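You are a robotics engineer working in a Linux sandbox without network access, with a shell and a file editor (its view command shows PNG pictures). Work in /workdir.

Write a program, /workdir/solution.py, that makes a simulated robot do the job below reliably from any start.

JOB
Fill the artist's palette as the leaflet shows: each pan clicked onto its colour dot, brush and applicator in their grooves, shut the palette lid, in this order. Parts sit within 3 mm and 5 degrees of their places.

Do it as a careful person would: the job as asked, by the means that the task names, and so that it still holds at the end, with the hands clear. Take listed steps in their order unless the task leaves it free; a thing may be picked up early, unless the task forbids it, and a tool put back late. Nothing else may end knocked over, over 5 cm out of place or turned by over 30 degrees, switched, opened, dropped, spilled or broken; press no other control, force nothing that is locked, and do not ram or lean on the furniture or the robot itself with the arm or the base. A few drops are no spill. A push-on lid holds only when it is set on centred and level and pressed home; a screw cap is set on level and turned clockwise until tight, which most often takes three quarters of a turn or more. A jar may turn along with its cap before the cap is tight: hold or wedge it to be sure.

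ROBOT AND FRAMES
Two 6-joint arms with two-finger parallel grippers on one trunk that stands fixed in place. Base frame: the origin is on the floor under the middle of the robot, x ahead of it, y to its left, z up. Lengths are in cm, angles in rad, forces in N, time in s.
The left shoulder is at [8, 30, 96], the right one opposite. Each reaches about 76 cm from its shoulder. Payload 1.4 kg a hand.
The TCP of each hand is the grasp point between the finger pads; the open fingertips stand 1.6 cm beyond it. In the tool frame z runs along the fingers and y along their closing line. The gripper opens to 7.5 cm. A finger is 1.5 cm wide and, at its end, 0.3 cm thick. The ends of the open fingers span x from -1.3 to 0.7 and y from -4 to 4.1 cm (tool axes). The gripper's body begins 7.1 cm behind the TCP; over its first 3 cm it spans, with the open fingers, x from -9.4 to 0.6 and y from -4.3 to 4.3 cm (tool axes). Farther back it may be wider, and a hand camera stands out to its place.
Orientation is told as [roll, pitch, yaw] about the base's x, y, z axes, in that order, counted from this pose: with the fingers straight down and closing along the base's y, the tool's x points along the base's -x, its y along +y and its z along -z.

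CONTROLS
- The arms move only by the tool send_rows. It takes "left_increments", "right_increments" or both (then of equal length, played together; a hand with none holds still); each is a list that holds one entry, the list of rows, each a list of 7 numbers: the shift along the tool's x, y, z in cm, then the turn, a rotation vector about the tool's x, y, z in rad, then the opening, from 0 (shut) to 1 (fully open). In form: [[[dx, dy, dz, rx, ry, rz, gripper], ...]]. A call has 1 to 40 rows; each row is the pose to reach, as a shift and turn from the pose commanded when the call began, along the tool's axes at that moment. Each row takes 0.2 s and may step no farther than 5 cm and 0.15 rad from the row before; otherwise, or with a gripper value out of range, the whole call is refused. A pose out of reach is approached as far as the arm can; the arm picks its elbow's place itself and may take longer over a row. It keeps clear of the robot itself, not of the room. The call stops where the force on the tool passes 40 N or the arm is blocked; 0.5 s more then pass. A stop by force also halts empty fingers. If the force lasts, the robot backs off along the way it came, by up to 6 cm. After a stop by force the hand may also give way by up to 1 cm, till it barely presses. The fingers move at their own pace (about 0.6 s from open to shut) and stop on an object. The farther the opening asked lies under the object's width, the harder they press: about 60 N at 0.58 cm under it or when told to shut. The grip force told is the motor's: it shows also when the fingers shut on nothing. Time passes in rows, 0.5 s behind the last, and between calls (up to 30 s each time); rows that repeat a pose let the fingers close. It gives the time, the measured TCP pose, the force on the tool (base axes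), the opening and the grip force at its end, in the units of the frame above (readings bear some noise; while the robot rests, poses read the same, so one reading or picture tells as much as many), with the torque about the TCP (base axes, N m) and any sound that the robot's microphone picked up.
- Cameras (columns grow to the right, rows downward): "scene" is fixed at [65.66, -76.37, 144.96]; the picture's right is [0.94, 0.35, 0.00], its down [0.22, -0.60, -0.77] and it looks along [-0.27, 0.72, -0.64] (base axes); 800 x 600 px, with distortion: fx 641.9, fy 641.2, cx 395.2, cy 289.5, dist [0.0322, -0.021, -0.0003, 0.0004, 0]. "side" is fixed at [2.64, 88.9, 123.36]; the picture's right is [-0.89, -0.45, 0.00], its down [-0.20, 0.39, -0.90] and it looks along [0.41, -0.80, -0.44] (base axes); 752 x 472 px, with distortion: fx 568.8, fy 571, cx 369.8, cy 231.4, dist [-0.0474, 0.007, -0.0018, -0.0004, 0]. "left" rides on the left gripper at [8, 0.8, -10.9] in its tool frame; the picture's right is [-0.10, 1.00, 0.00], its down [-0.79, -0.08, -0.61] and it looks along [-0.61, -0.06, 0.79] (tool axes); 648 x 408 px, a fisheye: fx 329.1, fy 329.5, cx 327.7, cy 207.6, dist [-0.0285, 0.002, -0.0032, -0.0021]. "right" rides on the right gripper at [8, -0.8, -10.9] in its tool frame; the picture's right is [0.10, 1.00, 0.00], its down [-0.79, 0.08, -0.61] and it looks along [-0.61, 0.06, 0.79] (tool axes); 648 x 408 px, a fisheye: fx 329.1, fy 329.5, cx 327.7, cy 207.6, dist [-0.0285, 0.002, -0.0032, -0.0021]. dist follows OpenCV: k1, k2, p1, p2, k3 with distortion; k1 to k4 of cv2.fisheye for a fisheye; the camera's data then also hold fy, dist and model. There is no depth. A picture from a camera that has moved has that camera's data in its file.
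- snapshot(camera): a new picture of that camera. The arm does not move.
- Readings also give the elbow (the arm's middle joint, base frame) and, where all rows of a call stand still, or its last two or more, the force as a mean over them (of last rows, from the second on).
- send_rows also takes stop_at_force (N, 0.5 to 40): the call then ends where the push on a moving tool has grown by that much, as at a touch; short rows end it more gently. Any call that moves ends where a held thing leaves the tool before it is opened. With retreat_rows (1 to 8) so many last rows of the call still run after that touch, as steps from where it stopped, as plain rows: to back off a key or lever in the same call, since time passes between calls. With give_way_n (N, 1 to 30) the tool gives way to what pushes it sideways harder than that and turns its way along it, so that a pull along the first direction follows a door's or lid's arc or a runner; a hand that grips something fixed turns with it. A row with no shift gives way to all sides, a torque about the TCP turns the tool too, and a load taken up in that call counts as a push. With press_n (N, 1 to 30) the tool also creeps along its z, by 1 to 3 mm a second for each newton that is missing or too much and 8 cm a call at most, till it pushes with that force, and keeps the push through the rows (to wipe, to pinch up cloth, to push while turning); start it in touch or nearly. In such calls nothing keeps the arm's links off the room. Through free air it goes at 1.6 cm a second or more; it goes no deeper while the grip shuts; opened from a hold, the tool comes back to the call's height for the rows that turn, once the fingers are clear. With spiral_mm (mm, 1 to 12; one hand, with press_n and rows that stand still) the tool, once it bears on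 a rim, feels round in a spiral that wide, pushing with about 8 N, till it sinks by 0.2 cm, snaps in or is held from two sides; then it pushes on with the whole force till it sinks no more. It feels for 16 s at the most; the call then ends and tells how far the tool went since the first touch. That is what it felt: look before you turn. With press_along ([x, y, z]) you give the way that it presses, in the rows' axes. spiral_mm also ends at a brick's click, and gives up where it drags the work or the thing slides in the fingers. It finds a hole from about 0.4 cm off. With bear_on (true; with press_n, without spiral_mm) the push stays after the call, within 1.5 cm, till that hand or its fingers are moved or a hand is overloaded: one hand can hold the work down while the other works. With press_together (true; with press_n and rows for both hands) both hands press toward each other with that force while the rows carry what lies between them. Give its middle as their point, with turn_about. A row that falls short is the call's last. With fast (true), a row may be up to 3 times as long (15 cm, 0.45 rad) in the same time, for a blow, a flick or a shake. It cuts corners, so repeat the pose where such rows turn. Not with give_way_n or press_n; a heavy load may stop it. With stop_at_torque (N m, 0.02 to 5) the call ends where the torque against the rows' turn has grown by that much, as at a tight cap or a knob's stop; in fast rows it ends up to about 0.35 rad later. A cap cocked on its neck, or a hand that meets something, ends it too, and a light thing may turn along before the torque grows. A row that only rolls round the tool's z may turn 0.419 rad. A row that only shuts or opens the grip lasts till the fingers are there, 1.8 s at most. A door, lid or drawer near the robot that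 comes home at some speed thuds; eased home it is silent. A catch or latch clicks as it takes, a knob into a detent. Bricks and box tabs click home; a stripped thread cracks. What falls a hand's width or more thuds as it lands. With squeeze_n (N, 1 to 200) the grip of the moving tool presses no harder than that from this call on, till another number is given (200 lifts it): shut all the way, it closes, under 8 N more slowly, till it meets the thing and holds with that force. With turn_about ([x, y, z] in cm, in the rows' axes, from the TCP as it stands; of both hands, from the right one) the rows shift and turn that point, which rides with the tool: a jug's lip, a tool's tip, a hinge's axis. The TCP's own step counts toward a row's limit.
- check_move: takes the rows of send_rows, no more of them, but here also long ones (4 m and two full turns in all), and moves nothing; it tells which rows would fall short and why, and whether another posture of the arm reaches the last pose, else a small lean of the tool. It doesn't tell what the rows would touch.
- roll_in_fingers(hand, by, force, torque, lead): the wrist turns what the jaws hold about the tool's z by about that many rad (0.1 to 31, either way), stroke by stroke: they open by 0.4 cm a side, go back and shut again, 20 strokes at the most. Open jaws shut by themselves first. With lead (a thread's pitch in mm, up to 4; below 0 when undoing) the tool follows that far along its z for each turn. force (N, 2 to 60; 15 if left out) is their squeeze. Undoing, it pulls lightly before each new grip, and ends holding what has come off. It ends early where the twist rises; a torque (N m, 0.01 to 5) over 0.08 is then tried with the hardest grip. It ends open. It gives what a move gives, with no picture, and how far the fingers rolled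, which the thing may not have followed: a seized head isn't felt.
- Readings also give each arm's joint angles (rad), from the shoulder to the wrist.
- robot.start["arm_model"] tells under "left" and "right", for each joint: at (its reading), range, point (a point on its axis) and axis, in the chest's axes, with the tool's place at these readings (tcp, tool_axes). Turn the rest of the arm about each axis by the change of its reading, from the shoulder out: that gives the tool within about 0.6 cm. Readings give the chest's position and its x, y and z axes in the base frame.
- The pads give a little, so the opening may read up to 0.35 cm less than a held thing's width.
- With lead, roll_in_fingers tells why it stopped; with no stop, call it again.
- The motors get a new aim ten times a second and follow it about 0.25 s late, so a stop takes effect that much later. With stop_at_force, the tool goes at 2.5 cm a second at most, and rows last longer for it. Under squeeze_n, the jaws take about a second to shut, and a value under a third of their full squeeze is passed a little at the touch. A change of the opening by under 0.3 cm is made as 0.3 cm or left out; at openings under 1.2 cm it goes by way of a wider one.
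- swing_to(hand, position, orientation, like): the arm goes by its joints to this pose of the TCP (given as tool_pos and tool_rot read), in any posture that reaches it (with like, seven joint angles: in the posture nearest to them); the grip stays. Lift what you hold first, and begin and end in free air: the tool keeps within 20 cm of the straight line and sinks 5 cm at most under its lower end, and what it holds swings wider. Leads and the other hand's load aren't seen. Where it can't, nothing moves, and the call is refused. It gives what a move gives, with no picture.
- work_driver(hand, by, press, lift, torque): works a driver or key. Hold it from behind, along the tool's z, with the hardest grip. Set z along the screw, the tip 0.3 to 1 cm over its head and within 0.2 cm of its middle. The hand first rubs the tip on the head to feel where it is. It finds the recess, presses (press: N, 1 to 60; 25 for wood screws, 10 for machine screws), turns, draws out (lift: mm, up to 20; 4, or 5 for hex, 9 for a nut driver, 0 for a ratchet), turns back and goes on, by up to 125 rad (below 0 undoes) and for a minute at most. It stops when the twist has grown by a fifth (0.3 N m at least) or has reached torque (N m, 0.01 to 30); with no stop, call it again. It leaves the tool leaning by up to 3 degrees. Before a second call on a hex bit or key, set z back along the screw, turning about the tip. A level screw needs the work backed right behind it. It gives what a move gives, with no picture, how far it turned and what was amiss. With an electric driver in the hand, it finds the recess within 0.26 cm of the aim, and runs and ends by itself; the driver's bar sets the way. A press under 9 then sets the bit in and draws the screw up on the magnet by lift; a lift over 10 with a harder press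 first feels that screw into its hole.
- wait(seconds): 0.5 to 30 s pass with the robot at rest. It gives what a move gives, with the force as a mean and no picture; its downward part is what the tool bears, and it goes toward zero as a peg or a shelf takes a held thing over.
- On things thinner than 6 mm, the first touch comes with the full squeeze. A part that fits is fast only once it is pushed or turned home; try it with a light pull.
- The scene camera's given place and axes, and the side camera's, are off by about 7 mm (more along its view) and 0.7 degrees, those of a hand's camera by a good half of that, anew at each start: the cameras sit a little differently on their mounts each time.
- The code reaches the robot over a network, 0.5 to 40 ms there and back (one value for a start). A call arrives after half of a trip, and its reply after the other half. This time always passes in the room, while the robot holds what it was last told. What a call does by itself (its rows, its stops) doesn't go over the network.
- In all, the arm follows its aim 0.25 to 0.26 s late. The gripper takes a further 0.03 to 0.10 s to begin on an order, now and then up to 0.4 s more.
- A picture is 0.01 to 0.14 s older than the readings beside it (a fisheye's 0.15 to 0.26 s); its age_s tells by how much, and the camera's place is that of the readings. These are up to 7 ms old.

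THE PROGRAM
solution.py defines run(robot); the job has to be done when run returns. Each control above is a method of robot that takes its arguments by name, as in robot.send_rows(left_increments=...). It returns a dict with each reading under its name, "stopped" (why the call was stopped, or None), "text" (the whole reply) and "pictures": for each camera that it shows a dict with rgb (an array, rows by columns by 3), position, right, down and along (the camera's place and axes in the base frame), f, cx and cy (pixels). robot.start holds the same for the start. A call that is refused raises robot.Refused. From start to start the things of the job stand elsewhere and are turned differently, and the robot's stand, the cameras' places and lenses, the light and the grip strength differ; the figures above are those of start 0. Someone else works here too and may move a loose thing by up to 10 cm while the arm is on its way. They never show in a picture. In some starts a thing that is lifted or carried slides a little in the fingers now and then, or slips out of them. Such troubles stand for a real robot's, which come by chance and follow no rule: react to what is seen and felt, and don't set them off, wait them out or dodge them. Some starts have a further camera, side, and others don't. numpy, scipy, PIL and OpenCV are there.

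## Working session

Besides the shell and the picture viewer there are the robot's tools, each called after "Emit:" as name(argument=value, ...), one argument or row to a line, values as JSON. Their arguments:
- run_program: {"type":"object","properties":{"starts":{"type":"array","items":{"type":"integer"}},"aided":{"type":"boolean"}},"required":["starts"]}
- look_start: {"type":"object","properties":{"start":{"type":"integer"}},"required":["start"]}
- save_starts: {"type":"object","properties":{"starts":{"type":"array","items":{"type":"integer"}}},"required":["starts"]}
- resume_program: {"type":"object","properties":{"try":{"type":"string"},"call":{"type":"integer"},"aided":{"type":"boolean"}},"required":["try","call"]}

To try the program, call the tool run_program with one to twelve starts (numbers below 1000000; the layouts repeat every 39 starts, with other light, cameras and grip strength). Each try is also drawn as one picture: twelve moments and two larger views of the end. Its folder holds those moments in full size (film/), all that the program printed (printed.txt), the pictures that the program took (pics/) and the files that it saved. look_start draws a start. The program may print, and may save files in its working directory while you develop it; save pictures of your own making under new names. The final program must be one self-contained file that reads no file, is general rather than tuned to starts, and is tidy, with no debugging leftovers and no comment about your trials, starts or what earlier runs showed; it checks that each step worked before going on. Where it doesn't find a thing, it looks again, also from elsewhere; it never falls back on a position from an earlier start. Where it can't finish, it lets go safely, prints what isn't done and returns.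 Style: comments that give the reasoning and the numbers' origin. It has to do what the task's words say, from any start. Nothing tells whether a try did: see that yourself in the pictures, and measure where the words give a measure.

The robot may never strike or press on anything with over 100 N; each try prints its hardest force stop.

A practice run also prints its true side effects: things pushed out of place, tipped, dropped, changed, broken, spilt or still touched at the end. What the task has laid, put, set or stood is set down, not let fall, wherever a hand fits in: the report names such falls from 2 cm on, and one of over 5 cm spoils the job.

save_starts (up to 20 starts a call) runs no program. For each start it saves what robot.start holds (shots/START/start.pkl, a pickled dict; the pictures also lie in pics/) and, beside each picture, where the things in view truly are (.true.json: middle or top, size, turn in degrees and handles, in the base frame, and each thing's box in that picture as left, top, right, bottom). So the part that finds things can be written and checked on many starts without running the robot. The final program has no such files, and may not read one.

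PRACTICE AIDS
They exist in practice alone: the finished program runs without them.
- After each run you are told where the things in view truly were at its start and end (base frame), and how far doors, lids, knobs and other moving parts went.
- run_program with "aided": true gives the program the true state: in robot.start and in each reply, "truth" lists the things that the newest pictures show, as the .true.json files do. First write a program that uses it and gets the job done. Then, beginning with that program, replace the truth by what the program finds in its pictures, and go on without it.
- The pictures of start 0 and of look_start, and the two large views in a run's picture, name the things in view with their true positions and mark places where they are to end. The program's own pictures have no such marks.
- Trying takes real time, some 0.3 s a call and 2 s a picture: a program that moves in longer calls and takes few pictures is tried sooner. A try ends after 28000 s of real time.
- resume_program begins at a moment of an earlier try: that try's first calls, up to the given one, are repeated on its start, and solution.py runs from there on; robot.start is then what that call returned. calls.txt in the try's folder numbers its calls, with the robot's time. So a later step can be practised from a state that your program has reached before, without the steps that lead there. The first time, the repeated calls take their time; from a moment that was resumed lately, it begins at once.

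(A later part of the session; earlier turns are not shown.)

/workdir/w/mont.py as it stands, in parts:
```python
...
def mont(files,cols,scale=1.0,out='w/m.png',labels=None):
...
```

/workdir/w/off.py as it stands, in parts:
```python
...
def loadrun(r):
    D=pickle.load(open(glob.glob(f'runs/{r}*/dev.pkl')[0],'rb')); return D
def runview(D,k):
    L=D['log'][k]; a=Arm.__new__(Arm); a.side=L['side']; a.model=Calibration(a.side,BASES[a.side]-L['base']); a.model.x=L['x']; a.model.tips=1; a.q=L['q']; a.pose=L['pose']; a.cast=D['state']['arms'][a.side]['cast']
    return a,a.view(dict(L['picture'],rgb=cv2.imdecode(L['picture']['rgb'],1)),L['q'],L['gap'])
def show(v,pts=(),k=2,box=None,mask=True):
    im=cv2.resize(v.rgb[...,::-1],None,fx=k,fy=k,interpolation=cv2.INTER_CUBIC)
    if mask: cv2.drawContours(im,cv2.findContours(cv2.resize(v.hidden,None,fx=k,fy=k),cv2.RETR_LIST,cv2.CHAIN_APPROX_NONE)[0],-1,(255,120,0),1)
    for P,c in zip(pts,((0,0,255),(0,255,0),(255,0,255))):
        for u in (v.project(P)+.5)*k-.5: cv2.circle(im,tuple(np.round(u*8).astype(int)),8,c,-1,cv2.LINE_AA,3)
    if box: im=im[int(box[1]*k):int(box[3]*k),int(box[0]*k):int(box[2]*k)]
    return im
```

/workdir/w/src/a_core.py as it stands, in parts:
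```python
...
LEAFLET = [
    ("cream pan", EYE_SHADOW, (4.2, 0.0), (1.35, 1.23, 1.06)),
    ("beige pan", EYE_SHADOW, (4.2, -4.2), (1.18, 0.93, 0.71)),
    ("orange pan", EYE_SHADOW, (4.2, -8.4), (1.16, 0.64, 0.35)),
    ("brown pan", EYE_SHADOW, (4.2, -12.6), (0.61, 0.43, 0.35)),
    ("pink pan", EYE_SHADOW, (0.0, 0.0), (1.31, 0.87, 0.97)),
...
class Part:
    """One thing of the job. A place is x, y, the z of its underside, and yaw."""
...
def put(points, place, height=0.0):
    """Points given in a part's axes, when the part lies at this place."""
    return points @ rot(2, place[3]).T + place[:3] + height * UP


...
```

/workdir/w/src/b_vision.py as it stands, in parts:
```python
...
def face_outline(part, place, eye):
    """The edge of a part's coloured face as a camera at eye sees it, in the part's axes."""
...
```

Emit:
run_program(
  starts=[40,42,43,44,46,47],
  aided=true,
)

```text
start 40: the program ran to its end; ended at 486 s after 205 calls; force stops 0; side effects: none; picture: runs/013_start40/film.png
truly, at the start (base frame, cm): palette brush middle [43.3, 33.2, 74.6], turned -128.0 degrees; shadow applicator middle [55.1, 25.5, 74.5], turned 130.0 degrees; cream eye shadow pan middle [32.1, 37.5, 74.5], turned -143.0 degrees; beige eye shadow pan middle [30.8, -14.0, 74.5], turned 98.0 degrees; orange eye shadow pan middle [32.9, 27.7, 74.5], turned -81.0 degrees; brown eye shadow pan middle [28.6, -2.2, 74.5], turned 57.0 degrees; pink eye shadow pan middle [29.3, 9.4, 74.5], turned -180.0 degrees; red eye shadow pan middle [31.1, 20.9, 74.5], turned -63.0 degrees; purple eye shadow pan middle [34.1, -31.5, 74.5], turned 5.0 degrees; black eye shadow pan middle [48.6, 42.9, 74.5], turned -102.0 degrees; yellow eye shadow pan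 middle [55.6, -14.3, 74.5], turned 141.0 degrees; green eye shadow pan middle [29.9, 14.3, 74.5], turned -170.0 degrees; teal eye shadow pan middle [46.2, -24.6, 74.5], turned -167.0 degrees; blue eye shadow pan middle [40.6, 52.7, 74.5], turned 5.0 degrees; pink blusher pan middle [48.4, -17.2, 74.5], turned -44.0 degrees; orange blusher pan middle [67.3, -14.7, 74.5], turned 42.0 degrees
truly, at the end (base frame, cm): palette brush middle [40.1, 9.5, 75.5], turned -89.0 degrees; shadow applicator middle [40.1, -2.7, 75.4], turned -90.0 degrees; cream eye shadow pan middle [32.1, 37.5, 74.5], turned -143.0 degrees; beige eye shadow pan middle [30.8, -14.0, 74.5], turned 98.0 degrees; orange eye shadow pan middle [32.9, 27.7, 74.5], turned -81.0 degrees; brown eye shadow pan middle [28.6, -2.2, 74.5], turned 57.0 degrees; pink eye shadow pan middle [29.3, 9.4, 74.5], turned -180.0 degrees; red eye shadow pan middle [31.1, 20.9, 74.5], turned -63.0 degrees; purple eye shadow pan middle [34.1, -31.5, 74.5], turned 5.0 degrees; black eye shadow pan middle [48.6, 42.9, 74.5], turned -102.0 degrees; yellow eye shadow pan middle [55.6, -14.3, 74.5], turned 141.0 degrees; green eye shadow pan middle [29.9, 14.3, 74.5], turned -170.0 degrees; teal eye shadow pan middle [46.2, -24.6, 74.5], turned -167.0 degrees; blue eye shadow pan middle [40.6, 52.7, 74.5], turned 5.0 degrees; pink blusher pan middle [48.4, -17.2, 74.5], turned -44.0 degrees; orange blusher pan middle [67.3, -14.7, 74.5], turned 42.0 degrees

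start 42: the program ran to its end; ended at 536 s after 230 calls; force stops 0; side effects: none; picture: runs/013_start42/film.png
truly, at the start (base frame, cm): palette brush middle [43.2, 38.7, 74.6], turned 35.0 degrees; shadow applicator middle [23.5, 36.7, 74.5], turned 106.0 degrees; cream eye shadow pan middle [28.3, 40.3, 74.5], turned 160.0 degrees; beige eye shadow pan middle [21.6, -0.7, 74.5], turned 173.0 degrees; orange eye shadow pan middle [24.2, 23.5, 74.5], turned -54.0 degrees; brown eye shadow pan middle [36.3, -18.6, 74.5], turned -89.0 degrees; pink eye shadow pan middle [59.5, -4.3, 74.5], turned 15.0 degrees; red eye shadow pan middle [27.2, 52.5, 74.5], turned 113.0 degrees; purple eye shadow pan middle [42.5, -3.9, 74.5], turned 20.0 degrees; black eye shadow pan middle [38.4, 62.0, 74.5], turned -96.0 degrees; yellow eye shadow pan middle [38.6, -25.3, 74.5], turned 169.0 degrees; green eye shadow pan middle [34.5, 36.5, 74.5], turned 168.0 degrees; teal eye shadow pan middle [30.4, -2.8, 74.5], turned -7.0 degrees; blue eye shadow pan middle [18.7, 17.5, 74.5], turned -56.0 degrees; pink blusher pan middle [47.7, -18.9, 74.5], turned 28.0 degrees; orange blusher pan middle [41.6, -10.9, 74.5], turned 85.0 degrees
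truly, at the end (base frame, cm): palette brush middle [30.1, 19.1, 75.8], turned -89.0 degrees; shadow applicator middle [30.2, 7.3, 75.4], turned -89.0 degrees; cream eye shadow pan middle [28.3, 40.3, 74.5], turned 160.0 degrees; beige eye shadow pan middle [21.6, -0.7, 74.5], turned 173.0 degrees; orange eye shadow pan middle [24.2, 23.5, 74.5], turned -54.0 degrees; brown eye shadow pan middle [36.3, -18.6, 74.5], turned -89.0 degrees; pink eye shadow pan middle [59.5, -4.3, 74.5], turned 15.0 degrees; red eye shadow pan middle [27.2, 52.5, 74.5], turned 113.0 degrees; purple eye shadow pan middle [42.5, -3.9, 74.5], turned 20.0 degrees; black eye shadow pan middle [38.4, 62.0, 74.5], turned -96.0 degrees; yellow eye shadow pan middle [38.6, -25.3, 74.5], turned 169.0 degrees; green eye shadow pan middle [34.5, 36.5, 74.5], turned 168.0 degrees; teal eye shadow pan middle [30.4, -2.8, 74.5], turned -7.0 degrees; blue eye shadow pan middle [18.7, 17.5, 74.5], turned -56.0 degrees; pink blusher pan middle [47.7, -18.9, 74.5], turned 28.0 degrees; orange blusher pan middle [41.6, -10.9, 74.5], turned 85.0 degrees

start 43: the program ran to its end; ended at 570 s after 240 calls; force stops 0; side effects: none; picture: runs/013_start43/film.png
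truly, at the start (base frame, cm): palette brush middle [35.1, 19.9, 74.6], turned 19.0 degrees; shadow applicator middle [45.6, 44.2, 74.5], turned -163.0 degrees; cream eye shadow pan middle [30.3, 31.8, 74.5], turned -55.0 degrees; beige eye shadow pan middle [23.3, -9.8, 74.5], turned 149.0 degrees; orange eye shadow pan middle [25.0, 25.6, 74.5], turned 45.0 degrees; brown eye shadow pan middle [58.6, -16.8, 74.5], turned 111.0 degrees; pink eye shadow pan middle [63.4, -27.0, 74.5], turned -59.0 degrees; red eye shadow pan middle [51.7, 28.8, 74.5], turned 14.0 degrees; purple eye shadow pan middle [52.4, -17.3, 74.5], turned 161.0 degrees; black eye shadow pan middle [48.0, 34.0, 74.5], turned 8.0 degrees; yellow eye shadow pan middle [41.7, -25.5, 74.5], turned -131.0 degrees; green eye shadow pan middle [51.6, 22.6, 74.5], turned 160.0 degrees; teal eye shadow pan middle [25.6, -21.7, 74.5], turned 131.0 degrees; blue eye shadow pan middle [41.9, 31.3, 74.5], turned 176.0 degrees; pink blusher pan middle [34.8, -22.6, 74.5], turned 162.0 degrees; orange blusher pan middle [32.4, -30.0, 74.5], turned -80.0 degrees
truly, at the end (base frame, cm): palette brush middle [35.1, 3.2, 75.8], turned -89.0 degrees; shadow applicator middle [35.1, -7.8, 75.4], turned -89.0 degrees; cream eye shadow pan middle [30.3, 31.8, 74.5], turned -55.0 degrees; beige eye shadow pan middle [23.3, -9.8, 74.5], turned 149.0 degrees; orange eye shadow pan middle [25.0, 25.6, 74.5], turned 45.0 degrees; brown eye shadow pan middle [58.6, -16.8, 74.5], turned 111.0 degrees; pink eye shadow pan middle [63.4, -27.0, 74.5], turned -59.0 degrees; red eye shadow pan middle [51.7, 28.8, 74.5], turned 14.0 degrees; purple eye shadow pan middle [52.4, -17.3, 74.5], turned 161.0 degrees; black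 eye shadow pan middle [48.0, 34.0, 74.5], turned 8.0 degrees; yellow eye shadow pan middle [41.7, -25.5, 74.5], turned -131.0 degrees; green eye shadow pan middle [51.6, 22.6, 74.5], turned 160.0 degrees; teal eye shadow pan middle [25.6, -21.7, 74.5], turned 131.0 degrees; blue eye shadow pan middle [41.9, 31.3, 74.5], turned 176.0 degrees; pink blusher pan middle [34.8, -22.6, 74.5], turned 162.0 degrees; orange blusher pan middle [32.4, -30.0, 74.5], turned -80.0 degrees

start 44: the program ran to its end; ended at 14 s after 7 calls; force stops 0; side effects: none; picture: runs/013_start44/film.png
truly, at the start (base frame, cm): palette brush middle [40.7, 52.4, 74.6], turned -61.0 degrees; shadow applicator middle [52.9, 42.6, 74.5], turned 153.0 degrees; cream eye shadow pan middle [33.8, 43.4, 74.5], turned -176.0 degrees; beige eye shadow pan middle [67.2, -4.6, 74.5], turned 56.0 degrees; orange eye shadow pan middle [34.3, 16.7, 74.5], turned 21.0 degrees; brown eye shadow pan middle [66.2, -20.6, 74.5], turned -41.0 degrees; pink eye shadow pan middle [47.0, -14.6, 74.5], turned 21.0 degrees; red eye shadow pan middle [64.6, 37.7, 74.5], turned 40.0 degrees; purple eye shadow pan middle [32.5, 4.5, 74.5], turned -178.0 degrees; black eye shadow pan middle [37.8, 34.6, 74.5], turned -134.0 degrees; yellow eye shadow pan middle [44.8, -6.0, 74.5], turned 139.0 degrees; green eye shadow pan middle [49.7, 36.1, 74.5], turned 85.0 degrees; teal eye shadow pan middle [36.1, 9.7, 74.5], turned -159.0 degrees; blue eye shadow pan middle [55.2, 36.3, 74.5], turned 97.0 degrees; pink blusher pan middle [38.8, -5.2, 74.5], turned -95.0 degrees; orange blusher pan middle [40.1, -19.8, 74.5], turned -52.0 degrees
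truly, at the end (base frame, cm): palette brush middle [40.7, 52.4, 74.6], turned -61.0 degrees; shadow applicator middle [52.9, 42.6, 74.5], turned 153.0 degrees; cream eye shadow pan middle [33.8, 43.4, 74.5], turned -176.0 degrees; beige eye shadow pan middle [67.2, -4.6, 74.5], turned 56.0 degrees; orange eye shadow pan middle [34.3, 16.7, 74.5], turned 21.0 degrees; brown eye shadow pan middle [66.2, -20.6, 74.5], turned -41.0 degrees; pink eye shadow pan middle [47.0, -14.6, 74.5], turned 21.0 degrees; red eye shadow pan middle [64.6, 37.7, 74.5], turned 40.0 degrees; purple eye shadow pan middle [32.5, 4.5, 74.5], turned -178.0 degrees; black eye shadow pan middle [37.8, 34.6, 74.5], turned -134.0 degrees; yellow eye shadow pan middle [44.8, -6.0, 74.5], turned 139.0 degrees; green eye shadow pan middle [49.7, 36.1, 74.5], turned 85.0 degrees; teal eye shadow pan middle [36.1, 9.7, 74.5], turned -159.0 degrees; blue eye shadow pan middle [55.2, 36.3, 74.5], turned 97.0 degrees; pink blusher pan middle [38.8, -5.2, 74.5], turned -95.0 degrees; orange blusher pan middle [40.1, -19.8, 74.5], turned -52.0 degrees

start 46: the program ran to its end; ended at 628 s after 258 calls; force stops 0; side effects: none; picture: runs/013_start46/film.png
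truly, at the start (base frame, cm): palette brush middle [31.9, 36.6, 74.6], turned -92.0 degrees; shadow applicator middle [38.6, 35.8, 74.5], turned -6.0 degrees; cream eye shadow pan middle [36.7, 3.7, 74.5], turned -38.0 degrees; beige eye shadow pan middle [51.3, -13.7, 74.5], turned -32.0 degrees; orange eye shadow pan middle [58.9, 31.5, 74.5], turned 53.0 degrees; brown eye shadow pan middle [39.6, -20.3, 74.5], turned -145.0 degrees; pink eye shadow pan middle [36.4, -2.9, 74.5], turned 79.0 degrees; red eye shadow pan middle [41.7, 43.2, 74.5], turned -12.0 degrees; purple eye shadow pan middle [58.1, -32.4, 74.5], turned 15.0 degrees; black eye shadow pan middle [48.0, 24.7, 74.5], turned 96.0 degrees; yellow eye shadow pan middle [66.7, -10.5, 74.5], turned 13.0 degrees; green eye shadow pan middle [64.2, 26.7, 74.5], turned -35.0 degrees; teal eye shadow pan middle [47.2, -27.6, 74.5], turned 148.0 degrees; blue eye shadow pan middle [59.2, 41.0, 74.5], turned -169.0 degrees; pink blusher pan middle [58.7, -19.3, 74.5], turned -125.0 degrees; orange blusher pan middle [48.0, -36.6, 74.5], turned 66.0 degrees
truly, at the end (base frame, cm): palette brush middle [44.7, 8.6, 75.9], turned -92.0 degrees; shadow applicator middle [45.1, -2.5, 75.4], turned -89.0 degrees; cream eye shadow pan middle [36.7, 3.7, 74.5], turned -38.0 degrees; beige eye shadow pan middle [51.3, -13.7, 74.5], turned -32.0 degrees; orange eye shadow pan middle [58.9, 31.5, 74.5], turned 53.0 degrees; brown eye shadow pan middle [39.6, -20.3, 74.5], turned -145.0 degrees; pink eye shadow pan middle [34.0, -12.5, 74.5], turned 74.0 degrees; red eye shadow pan middle [41.7, 43.2, 74.5], turned -12.0 degrees; purple eye shadow pan middle [58.1, -32.4, 74.5], turned 15.0 degrees; black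 eye shadow pan middle [48.0, 24.7, 74.5], turned 96.0 degrees; yellow eye shadow pan middle [66.7, -10.5, 74.5], turned 13.0 degrees; green eye shadow pan middle [64.2, 26.7, 74.5], turned -35.0 degrees; teal eye shadow pan middle [47.2, -27.6, 74.5], turned 148.0 degrees; blue eye shadow pan middle [59.2, 41.0, 74.5], turned -169.0 degrees; pink blusher pan middle [58.7, -19.3, 74.5], turned -125.0 degrees; orange blusher pan middle [48.0, -36.6, 74.5], turned 66.0 degrees

start 47: the program ran to its end; ended at 604 s after 255 calls; force stops 0; side effects: none; picture: runs/013_start47/film.png
truly, at the start (base frame, cm): palette brush middle [29.9, 37.4, 74.6], turned 57.0 degrees; shadow applicator middle [47.9, 25.1, 74.5], turned 10.0 degrees; cream eye shadow pan middle [45.3, 45.2, 74.5], turned 146.0 degrees; beige eye shadow pan middle [53.6, -36.9, 74.5], turned 10.0 degrees; orange eye shadow pan middle [30.2, 17.2, 74.5], turned -9.0 degrees; brown eye shadow pan middle [56.2, -13.9, 74.5], turned 121.0 degrees; pink eye shadow pan middle [35.8, -36.7, 74.5], turned -142.0 degrees; red eye shadow pan middle [29.7, 6.8, 74.5], turned -161.0 degrees; purple eye shadow pan middle [30.4, 1.7, 74.5], turned -108.0 degrees; black eye shadow pan middle [39.9, 27.8, 74.5], turned -160.0 degrees; yellow eye shadow pan middle [31.5, -17.5, 74.5], turned -124.0 degrees; green eye shadow pan middle [58.9, 25.9, 74.5], turned 26.0 degrees; teal eye shadow pan middle [35.2, -41.9, 74.5], turned -52.0 degrees; blue eye shadow pan middle [56.9, 41.7, 74.5], turned -19.0 degrees; pink blusher pan middle [66.2, -15.6, 74.5], turned 19.0 degrees; orange blusher pan middle [51.8, -22.4, 74.5], turned 69.0 degrees
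truly, at the end (base frame, cm): palette brush middle [40.1, 8.8, 75.8], turned -90.0 degrees; shadow applicator middle [40.1, -2.6, 75.4], turned -90.0 degrees; cream eye shadow pan middle [45.3, 45.2, 74.5], turned 146.0 degrees; beige eye shadow pan middle [53.6, -36.9, 74.5], turned 10.0 degrees; orange eye shadow pan middle [30.2, 17.2, 74.5], turned -9.0 degrees; brown eye shadow pan middle [56.2, -13.9, 74.5], turned 121.0 degrees; pink eye shadow pan middle [35.8, -36.7, 74.5], turned -142.0 degrees; red eye shadow pan middle [29.7, 6.8, 74.5], turned -161.0 degrees; purple eye shadow pan middle [30.4, 1.7, 74.5], turned -108.0 degrees; black eye shadow pan middle [39.9, 27.8, 74.5], turned -160.0 degrees; yellow eye shadow pan middle [31.5, -17.5, 74.5], turned -124.0 degrees; green eye shadow pan middle [58.9, 25.9, 74.5], turned 26.0 degrees; teal eye shadow pan middle [35.2, -41.9, 74.5], turned -52.0 degrees; blue eye shadow pan middle [56.9, 41.7, 74.5], turned -19.0 degrees; pink blusher pan middle [66.2, -15.6, 74.5], turned 19.0 degrees; orange blusher pan middle [51.8, -22.4, 74.5], turned 69.0 degrees
```

```bash
cd /workdir; for r in runs/013*; do echo == $r; grep -v '^~' $r/dev.txt | grep -v -e '^  cal' -e '^  hover' -e '^model' -e '^   resid' -e 'searching' -e '^search' -e '^palette' -e '^origin' | cut -c1-175; done | head -190
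```

```text
== runs/013_start40
leaflet [ 0.66 15.5  -4.07]
parts off: brush [vs truth [-0.46  0.01 -0.  ] a-1.6 tilt 0]
brush yaw seen 230 truth -128
brown blusher: right pick [-13.97 -34.9   -0.91  -1.67   0.    -0.  ] to [ -4.2  -18.5   -0.5   -1.57] drop [ -4.2  -18.5    0.     1.57   0.     0.  ] t=319
  gripped gap 2.64 miss [ 0.01 -0.   -0.11]
  align 0 err [-0.04  0.04  0.06  0.39] share 0.59 inhand [ 0.06 -0.02 -0.07 -0.43] model [ 0.   -0.04  0.01 -0.  ] 
  lowered by [-0.08  0.09 -0.7 ] of 0.74 heard  F [-0.9, -1.1, 0.4]
  released: err [-0.06  0.05  0.    0.03] share 0.84 
  push 16 heard ['snap'] at [-0.1   0.04  1.19] moved [ 0.15 -0.21 -0.06]
brush: left pick [-4.33 19.24 -0.9   0.91  0.   -0.  ] to [-8.19 -5.3  -0.5  -1.57] drop [-8.19 -4.3   0.    1.57  0.    0.  ] t=301
  gripped gap 1.13 miss [-0.13  0.   -0.16]
  align 0 err [ 0.03 -0.11  0.09  0.2 ] share 0.46 inhand [-0.02 -0.09 -0.03 -0.53] model [-0.04  0.11  0.01  0.  ] [vs truth [ 0.03 -0.14  0.01] a-0.2 tilt 1]
  align 1 err [ 0.03 -0.02  0.06  0.1 ] share 0.39 inhand [ 0.05 -0.   -0.04 -0.04] model [-0.04  0.1   0.02  0.  ] [vs truth [ 0.03 -0.13 -0.06] a-1.1 tilt 1]
  lowered by [ 0.11 -0.   -0.62] of 0.74 heard  F [-0.5, 0.7, 1.7]
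  released: err [-0.04 -0.04  0.   -0.01] share 0.58 [vs truth [-0.08 -0.09  0.1 ] a-1.1 tilt 0]
  push 16 heard [''] at [-0.04  0.87  1.2 ] moved [-0.  -0.1  0. ]
applicator: left pick [ 7.03 10.54 -0.72 -0.87  0.37 -0.  ] to [ -9.   -30.    -1.4    2.36] drop [ -8.8  -30.2   -0.72  -0.79   0.37  -0.  ] t=405
  gripped gap 1.01 miss [-0.12 -0.   -0.38]
applicator: right pick [ -9.   -30.    -0.9   -0.79   0.    -0.  ] to [ -8.19 -17.5   -0.5   -1.57] drop [ -8.19 -17.5    0.     1.57   0.     0.  ] t=366
  gripped gap 1.01 miss [ 0.04 -0.   -0.15]
  align 0 err [ 0.01 -0.   -0.04 -0.02] share 0.18 inhand [0. 0. 0. 0.] model [ 0.   -0.01  0.01 -0.  ] [vs truth [-0.05 -0.05 -0.09] a0.0 tilt 0]
  lowered by [-0.03  0.01 -0.72] of 0.84 heard  F [-1.0, 0.0, 2.5]
  released: err [-0.   -0.01  0.   -0.02] share 0.82 [vs truth [ 0.06 -0.06  0.07] a-0.3 tilt 0]
  push 16 heard [''] at [-0.12 -0.07  0.95] moved [0.01 0.01 0.05]
END t=486 real=312 done 3 pictures 48
== runs/013_start42
leaflet [ 0.66 14.9   1.11]
parts off: 
brush yaw seen 35 truth 35
brown blusher: right pick [ -7.58 -38.28  -0.91  -0.68   0.    -0.  ] to [ -4.2  -18.5   -0.5   -1.57] drop [ -4.2  -18.5    0.     1.57   0.     0.  ] t=318
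  gripped gap 2.63 miss [-0.07 -0.   -0.21]
  align 0 err [ 0.01  0.01 -0.01 -0.09] share 0.45 inhand [-0.03 -0.02 -0.07 -0.05] model [ 0.01  0.01  0.03 -0.  ] 
  lowered by [ 0.02  0.   -0.65] of 0.81 heard  F [-1.9, -2.0, 2.4]
  released: err [-0.03  0.04  0.    0.04] share 0.80 
  push 16 heard ['snap'] at [ 0.05 -0.03  1.22] moved [ 0.02 -0.12 -0.12]
brush: left pick [ 4.13 13.38 -0.9   0.61  0.   -0.  ] to [-8.19 -5.3  -0.5  -1.57] drop [-8.19 -4.3   0.   -1.57  0.    0.  ] t=301
  gripped gap 1.12 miss [-0.08  0.   -0.18]
  align 0 err [ 0.02 -0.21 -0.    1.01] share 0.39 inhand [-0.25  0.04  0.01 -1.31] model [-0.08  0.05 -0.   -0.  ] [vs truth [-0.06  0.16  0.  ] a-1.0 tilt 0]
  align 1 err [-0.1  -0.23 -0.16 -0.31] share 0.49 inhand [-0.14  0.07  0.01  0.26] model [-0.05  0.12 -0.01 -0.  ] [vs truth [ 0.06  0.28 -0.04] a-0.7 tilt 0]
  align 2 err [0.03 0.04 0.01 0.21] share 0.25 inhand [0. 0. 0. 0.] model [-0.1   0.05 -0.   -0.  ] [vs truth [ 0.03  0.31 -0.01] a-1.2 tilt 0]
  lowered by [ 0.03 -0.06 -0.4 ] of 0.79 heard  F [-0.7, 0.3, 4.8]
  released: err [ 0.02  0.09  0.   -0.06] share 0.82 [vs truth [-0.02  0.44 -0.2 ] a-1.5 tilt 2]
  push 16 heard [''] at [0.06 1.01 1.44] moved [0.02 0.   0.01]
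applicator: left pick [-14.75  11.95  -0.9    1.85   0.    -0.  ] to [ -8.19 -17.5   -0.5   -1.57] drop [ -8.19 -17.5    0.    -1.57   0.     0.  ] t=424
  gripped gap 1.01 miss [-0.07  0.   -0.13]
  align 0 err [ 0.04  0.1  -0.05  2.66] share 0.53 inhand [-0.04 -0.02 -0.01 -2.31] model [-0.06  0.08 -0.01 -0.  ] [vs truth [-0.08  0.05 -0.07] a-2.7 tilt 0]
  align 1 err [-0.04 -0.05  0.03 -2.56] share 0.42 inhand [-0.01  0.09 -0.    2.53] model [-0.05  0.05  0.01 -0.  ] [vs truth [ 0.    0.1  -0.05] a0.6 tilt 1]
  align 2 err [0.12 0.13 0.01 2.4 ] share 0.42 inhand [ 0.12 -0.11 -0.   -2.51] model [-0.05  0.08 -0.02 -0.  ] [vs truth [-0.16  0.02 -0.04] a-2.4 tilt 0]
  align 3 err [-0.08  0.   -0.02 -2.05] share 0.45 inhand [ 0.02  0.11 -0.    2.24] model [-0.06  0.09 -0.01 -0.  ] [vs truth [-0.06 -0.05 -0.11] a0.0 tilt 0]
  align 4 err [ 0.03 -0.02  0.01  2.26] share 0.45 inhand [-0.   -0.11 -0.01 -2.23] model [-0.06  0.09  0.01 -0.  ] [vs truth [-0.17 -0.03 -0.13] a-2.3 tilt 0]
  lowered by [ 0.02  0.01 -0.41] of 0.79 heard  F [-1.0, -1.4, 2.7]
  released: err [-0.01  0.05  0.    0.05] share 0.82 [vs truth [-0.05  0.    0.07] a-0.2 tilt 0]
  push 16 heard [''] at [0.02 0.09 1.01] moved [0.02 0.03 0.01]
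END t=536 real=344 done 3 pictures 51
== runs/013_start43
leaflet [ 0.67 15.5   0.  ]
parts off: 
brush yaw seen 19 truth 19
brown blusher: right pick [  8.4  -48.89  -0.88   0.76  -0.05  -0.  ] to [ -4.2  -18.5   -0.5   -1.57] drop [ -4.2  -18.45   0.03  -1.57  -0.05   0.  ] t=326
  gripped gap 2.63 miss [-0.07 -0.   -0.33]
  align 0 err [0.29 0.41 0.14 0.5 ] share 0.61 inhand [ 0.29 -0.02 -0.07 -0.56] model [-0.09 -0.04 -0.   -0.  ] 
  align 1 err [ 0.03 -0.01  0.14 -0.02] share 0.57 inhand [ 0.04  0.02 -0.09 -0.03] model [-0.12 -0.06 -0.    0.  ] 
  lowered by [ 0.07 -0.04 -0.35] of 0.66 heard  F [0.3, -0.8, 3.8]
  released: err [-0.07 -0.05  0.    0.04] share 0.91 
  push 16 heard ['snap'] at [-0.03  0.18  1.21] moved [-0.01 -0.02 -0.08]
brush: left pick [-9.1   9.82 -0.9   0.33  0.   -0.  ] to [-8.19 -5.3  -0.5  -1.57] drop [-8.19 -4.3   0.   -1.57  0.    0.  ] t=314
  gripped gap 1.15 miss [-0.12  0.   -0.16]
  align 0 err [-0.05 -0.24 -0.13  0.61] share 0.61 inhand [-0.17  0.11  0.05 -0.39] model [-0.01  0.04 -0.    0.  ] [vs truth [ 0.01  0.29 -0.07] a0.4 tilt 1]
  align 1 err [ 0.14 -0.2   0.01 -0.21] share 0.45 inhand [-0.13 -0.01  0.01 -0.02] model [-0.03  0.02 -0.01  0.  ] [vs truth [ 0.02  0.45 -0.01] a0.2 tilt 1]
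  align 2 err [-0.01 -0.21 -0.02  0.8 ] share 0.38 inhand [-0.23  0.02  0.02 -0.87] model [-0.04  0.03 -0.02 -0.  ] [vs truth [0.07 0.66 0.02] a-0.8 tilt 1]
  align 3 err [-0.09 -0.17  0.16 -0.22] share 0.53 inhand [-0.29 -0.02 -0.    0.15] model [-0.02  0.02 -0.    0.  ] [vs truth [0.05 0.92 0.04] a-0.8 tilt 1]
  align 4 err [-0.05 -0.2  -0.04  0.46] share 0.41 inhand [-0.21  0.06  0.   -0.4 ] model [-0.02  0.02 -0.01 -0.  ] [vs truth [0.11 1.15 0.04] a-1.5 tilt 1]
  lowered by [ 0.11 -0.4  -0.48] of 0.84 heard  F [0.3, 0.1, 2.5]
  released: err [0.05 0.1  0.   0.06] share 0.58 [vs truth [ 0.01  1.35 -0.2 ] a-0.5 tilt 2]
  push 16 heard [''] at [0.09 1.05 1.37] moved [-0.04 -0.05  0.04]
applicator: left pick [ 2.3  34.43 -0.87  0.3  -0.05 -0.  ] to [-19.   -10.    -1.4    2.36] drop [-19.04  -9.96  -0.87  -0.79  -0.05  -0.  ] t=478
  gripped gap 1.04 miss [-0.07 -0.   -0.19]
applicator: right pick [-19.04  -9.96  -0.87  -0.79  -0.05  -0.  ] to [ -8.19 -17.5   -0.5   -1.57] drop [ -8.19 -17.55   0.03   1.57  -0.05   0.  ] t=384
  gripped gap 1.04 miss [ 0.01 -0.   -0.16]
  align 0 err [-0.03  0.07 -0.01  0.47] share 0.37 inhand [-0.16 -0.01 -0.01 -0.34] model [-0.01 -0.03  0.01  0.  ] [vs truth [-0.01 -0.02 -0.12] a-0.5 tilt 0]
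  align 1 err [-0.02  0.02 -0.01 -0.5 ] share 0.32 inhand [ 0.02  0.01 -0.    0.29] model [-0.01 -0.03  0.01  0.  ] [vs truth [-0.02  0.03 -0.12] a0.5 tilt 0]
  lowered by [ 0.03  0.07 -0.64] of 0.81 heard  F [1.6, 1.6, 2.8]
  released: err [ 0.03 -0.04  0.   -0.  ] share 0.79 [vs truth [-0.01 -0.09  0.07] a-1.0 tilt 0]
  push 16 heard [''] at [-0.08 -0.03  1.02] moved [ 0.08 -0.09 -0.03]
END t=570 real=364 done 3 pictures 51
== runs/013_start44
Traceback (most recent call last):
  File "solution.py", line 1594, in run
    job.prepare()
    ~~~~~~~~~~~^^
  File "solution.py", line 1186, in prepare
    views = [view for arm in self.arms for view in self.calibrate(arm)]
                                                   ~~~~~~~~~~~~~~^^^^^
  File "solution.py", line 1285, in calibrate
    view = self.look_from(arm, poses[best], margin)
  File "solution.py", line 1253, in look_from
    arm.settle(pose, self.room.way(arm, raised(pose, 1.2), margin))
                     ~~~~~~~~~~~~~^^^^^^^^^^^^^^^^^^^^^^^^^^^^^^^^
  File "solution.py", line 1046, in way
    path = list(ends) if free(*ends) else self.grow_trees(arm, ends, free)
                                          ~~~~~~~~~~~~~~~^^^^^^^^^^^^^^^^^
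  File "solution.py", line 1075, in grow_trees
    raise Setback(f"the {arm.side} arm has no free way")
<run_path>.Setback: the left arm has no free way

END t=14 real=13 done 0 pictures 1
== runs/013_start46
leaflet [ 0.67 15.2   0.  ]
parts off: 
brush yaw seen 268 truth -92
no leg pink blusher
brown blusher: right pick [ -7.22 -36.11  -0.83   0.75  -0.16  -0.  ] to [ -4.2  -18.5   -0.5   -1.57] drop [ -4.2  -18.34   0.08  -1.57  -0.16   0.  ] t=371
  gripped gap 2.63 miss [-0.09  0.   -0.19]
  align 0 err [-0.07  0.17  0.09  0.11] share 0.73 inhand [ 0.1   0.04 -0.05 -0.17] model [-0.05 -0.06 -0.04 -0.  ] 
  align 1 err [-0.02 -0.03  0.02 -0.11] share 0.77 inhand [ 0.01 -0.   -0.04 -0.13] model [-0.05 -0.04 -0.03 -0.  ] 
  lowered by [-0.03  0.02 -0.52] of 0.78 heard  F [0.0, -0.8, 1.6]
  released: err [ 0.06 -0.03  0.    0.01] share 0.80 
  push 16 heard ['snap'] at [0.02 0.26 1.31] moved [-0.04  0.   -0.11]
brush: left pick [-21.32  22.85  -0.9   -1.61   0.    -0.  ] to [-8.19 -5.3  -0.5  -1.57] drop [-8.19 -4.3   0.   -1.57  0.    0.  ] t=362
  gripped gap 1.13 miss [ 0.03 -0.   -0.08]
  align 0 err [-0.07 -0.19  0.    0.05] share 0.53 inhand [-0.24  0.11  0.06 -0.2 ] model [-0.02  0.01  0.04  0.  ] [vs truth [ 0.03  0.14 -0.  ] a-1.1 tilt 0]
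  align 1 err [-0.01 -0.19  0.03  0.57] share 0.42 inhand [-0.2   0.03  0.02 -0.62] model [-0.04 -0.02  0.04  0.  ] [vs truth [ 0.07  0.34 -0.03] a-1.6 tilt 0]
  align 2 err [-0.02 -0.18  0.01  0.31] share 0.42 inhand [-0.27  0.02  0.02 -0.51] model [-0.04 -0.02  0.02 -0.  ] [vs truth [ 0.08  0.63 -0.01] a-1.3 tilt 0]
  align 3 err [-0.01 -0.18  0.    0.26] share 0.46 inhand [-0.18  0.02  0.02 -0.29] model [-0.02 -0.02  0.03  0.  ] [vs truth [ 0.07  0.83 -0.  ] a-2.3 tilt 0]
  align 4 err [-0.02 -0.18 -0.02 -0.07] share 0.43 inhand [-0.19 -0.02  0.   -0.36] model [-0.02 -0.05  0.    0.  ] [vs truth [-0.02  1.03  0.02] a-1.9 tilt 0]
  lowered by [-0.04 -0.17 -0.34] of 0.82 heard  F [0.4, -0.5, 3.3]
  released: err [ 0.03  0.09  0.   -0.01] share 0.61 [vs truth [ 0.09  1.04 -0.4 ] a-2.1 tilt 0]
  push 16 heard [''] at [0.25 0.93 1.57] moved [ 0.14  0.01 -1.01]
applicator: left pick [-14.55  21.04  -0.85  -0.1    0.1   -0.  ] to [ -8.19 -17.5   -0.5   -1.57] drop [ -8.19 -17.6    0.05  -1.57   0.1    0.  ] t=538
  gripped gap 1.02 miss [-0.02 -0.   -0.12]
  align 0 err [ 0.06 -0.05 -0.03  1.51] share 0.50 inhand [-0.02  0.01 -0.01 -1.6 ] model [0.07 0.01 0.05 0.  ] [vs truth [-0.  -0.1 -0.1] a-1.5 tilt 0]
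  align 1 err [ 0.02  0.09  0.26 -2.45] share 0.58 inhand [ 0.01  0.07 -0.01  2.47] model [ 0.04 -0.03  0.04 -0.  ] [vs truth [ 0.14 -0.14 -0.08] a0.5 tilt 0]
  align 2 err [-0.07  0.15 -0.11  2.32] share 0.61 inhand [-0.01 -0.06 -0.02 -2.11] model [ 0.05 -0.02  0.05 -0.  ] [vs truth [ 0.03 -0.1  -0.11] a-1.3 tilt 1]
  align 3 err [0.03 0.02 0.05 0.21] share 0.47 inhand [ 0.03 -0.02 -0.02 -0.38] model [ 0.05 -0.02  0.05 -0.  ] [vs truth [ 0.03 -0.17 -0.18] a-2.2 tilt 0]
  lowered by [-0.06  0.03 -0.65] of 0.75 heard  F [1.1, -0.7, 0.8]
  released: err [0.02 0.15 0.   0.05] share 0.89 [vs truth [-0.02 -0.    0.07] a-0.3 tilt 0]
  push 16 heard [''] at [-0.04 -0.05  1.  ] moved [-0.06  0.02 -0.  ]
END t=628 real=410 done 3 pictures 56
== runs/013_start47
leaflet [ 0.7 16.7 -7.4]
parts off: 
brush yaw seen 57 truth 57
brown blusher: right pick [ -8.88 -41.33  -0.9   -1.03   0.    -0.  ] to [ -4.2  -18.5   -0.5   -1.57] drop [ -4.2  -18.5    0.     1.57   0.     0.  ] t=325
  gripped gap 2.62 miss [-0.03 -0.   -0.  ]
  align 0 err [-0.03 -0.13  0.12 -0.18] share 0.29 inhand [0. 0. 0. 0.] model [-0.01  0.05 -0.02  0.  ] 
  align 1 err [-0.08 -0.    0.01  0.08] share 0.34 inhand [ 0.03 -0.05 -0.   -0.06] model [ 0.04  0.   -0.01 -0.  ] 
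  align 2 err [0.06 0.11 0.03 0.16] share 0.41 inhand [ 0.01  0.01 -0.   -0.21] model [ 0.03 -0.    0.01 -0.  ] 
  align 3 err [ 0.01 -0.01  0.01  0.43] share 0.48 inhand [ 0.   -0.01 -0.   -0.48] model [ 0.05 -0.   -0.01 -0.  ] 
  lowered by [ 0.06  0.   -0.69] of 0.79 heard  F [-0.4, -0.2, 0.7]
  released: err [0.03 0.04 0.   0.02] share 0.80 
  push 16 heard ['snap'] at [-0.02 -0.11  1.24] moved [ 0.03 -0.07 -0.1 ]
brush: left pick [-18.89  21.81  -0.9    0.99   0.    -0.  ] to [-8.19 -5.3  -0.5  -1.57] drop [-8.19 -4.3   0.   -1.57  0.    0.  ] t=309
  gripped gap 1.12 miss [-0.16 -0.   -0.22]
  align 0 err [-0.09 -0.22  0.06 -0.33] share 0.61 inhand [-0.12  0.08 -0.02  0.45] model [-0.05  0.01  0.01 -0.  ] [vs truth [ 0.05 -0.03  0.04] a0.3 tilt 1]
  align 1 err [-0.09 -0.21  0.02 -0.27] share 0.67 inhand [-0.17  0.   -0.04  0.29] model [-0.03  0.04  0.01  0.  ] [vs truth [ 0.05  0.16 -0.02] a0.3 tilt 1]
  align 2 err [ 0.04 -0.2  -0.01  0.58] share 0.50 inhand [-0.19 -0.    0.05 -0.6 ] model [-0.03  0.05  0.01  0.  ] [vs truth [0.02 0.35 0.11] a0.4 tilt 1]
  align 3 err [-0.06 -0.22 -0.08 -0.01] share 0.68 inhand [-0.35  0.    0.03 -0.08] model [-0.04 -0.02 -0.    0.  ] [vs truth [0.02 0.67 0.08] a0.0 tilt 1]
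  align 4 err [-0.04 -0.21  0.01  0.16] share 0.74 inhand [-0.12  0.01  0.05 -0.08] model [-0.02  0.02  0.01  0.  ] [vs truth [-0.    0.76  0.19] a-0.2 tilt 1]
  lowered by [-0.02 -0.21 -0.17] of 0.79 heard  F [-1.6, 1.0, 3.8]
  released: err [ 0.01  0.09  0.   -0.06] share 0.58 [vs truth [-0.03  0.84 -0.2 ] a-0.5 tilt 2]
  push 16 heard [''] at [-0.06  1.1   1.35] moved [0.03 0.01 0.02]
applicator: left pick [-0.35 10.35 -0.9   0.17  0.   -0.  ] to [ -8.19 -17.5   -0.5   -1.57] drop [ -8.19 -17.5    0.    -1.57   0.     0.  ] t=521
  gripped gap 1.0 miss [-0.07 -0.   -0.35]
  align 0 err [ 0.08 -0.12 -0.05  1.78] share 0.32 inhand [-0.1  -0.03 -0.   -1.42] model [-0.02  0.04  0.04 -0.  ] [vs truth [-0.12 -0.03  0.03] a-1.8 tilt 0]
  align 1 err [-0.06  0.02  0.01 -0.87] share 0.47 inhand [ 0.    0.06 -0.01  0.81] model [-0.01  0.06  0.04 -0.  ] [vs truth [ 0.02 -0.07  0.06] a-1.1 tilt 0]
  align 2 err [ 0.17 -0.02  0.08  1.5 ] share 0.55 inhand [-0.13 -0.05 -0.01 -1.6 ] model [-0.    0.05  0.03 -0.  ] [vs truth [-0.11  0.07 -0.01] a-2.5 tilt 0]
  align 3 err [ 0.01  0.03 -0.06 -0.37] share 0.39 inhand [ 0.15  0.02 -0.    0.25] model [-0.06  0.06  0.03  0.  ] [vs truth [-0.05 -0.08  0.03] a-1.6 tilt 0]
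  lowered by [ 0.11 -0.18 -0.4 ] of 0.86 heard  F [1.4, -2.2, 4.2]
  released: err [ 0.02  0.06  0.   -0.02] share 0.82 [vs truth [-0.02 -0.09  0.07] a-0.4 tilt 0]
  push 16 heard [''] at [0.08 0.03 0.93] moved [ 0.01 -0.    0.05]
END t=604 real=384 done 3 pictures 56
```

```bash
cd /workdir; cat > w/q1.py <<'E'
from off import *
ims=[];lab=[]
for r in ('013_start40','013_start43','013_start47'):
    D=loadrun(r)
    for nm in ('brush','applicator'):
        H=[h for h in D['held'] if h['name']==nm][0]
        a,v=runview(D,H['k']); p=[Part(*e) for e in LEAFLET if e[0]==nm][0]
        ims.append(show(v,[put(face_outline(p,H['place'],v.position)[0],H['place'])],2,(200,20,450,390),mask=False)); lab.append(r[4:]+' '+str(H['k']))
mont(ims,3,labels=lab)
E
python w/q1.py
```

```text
(no output)
```

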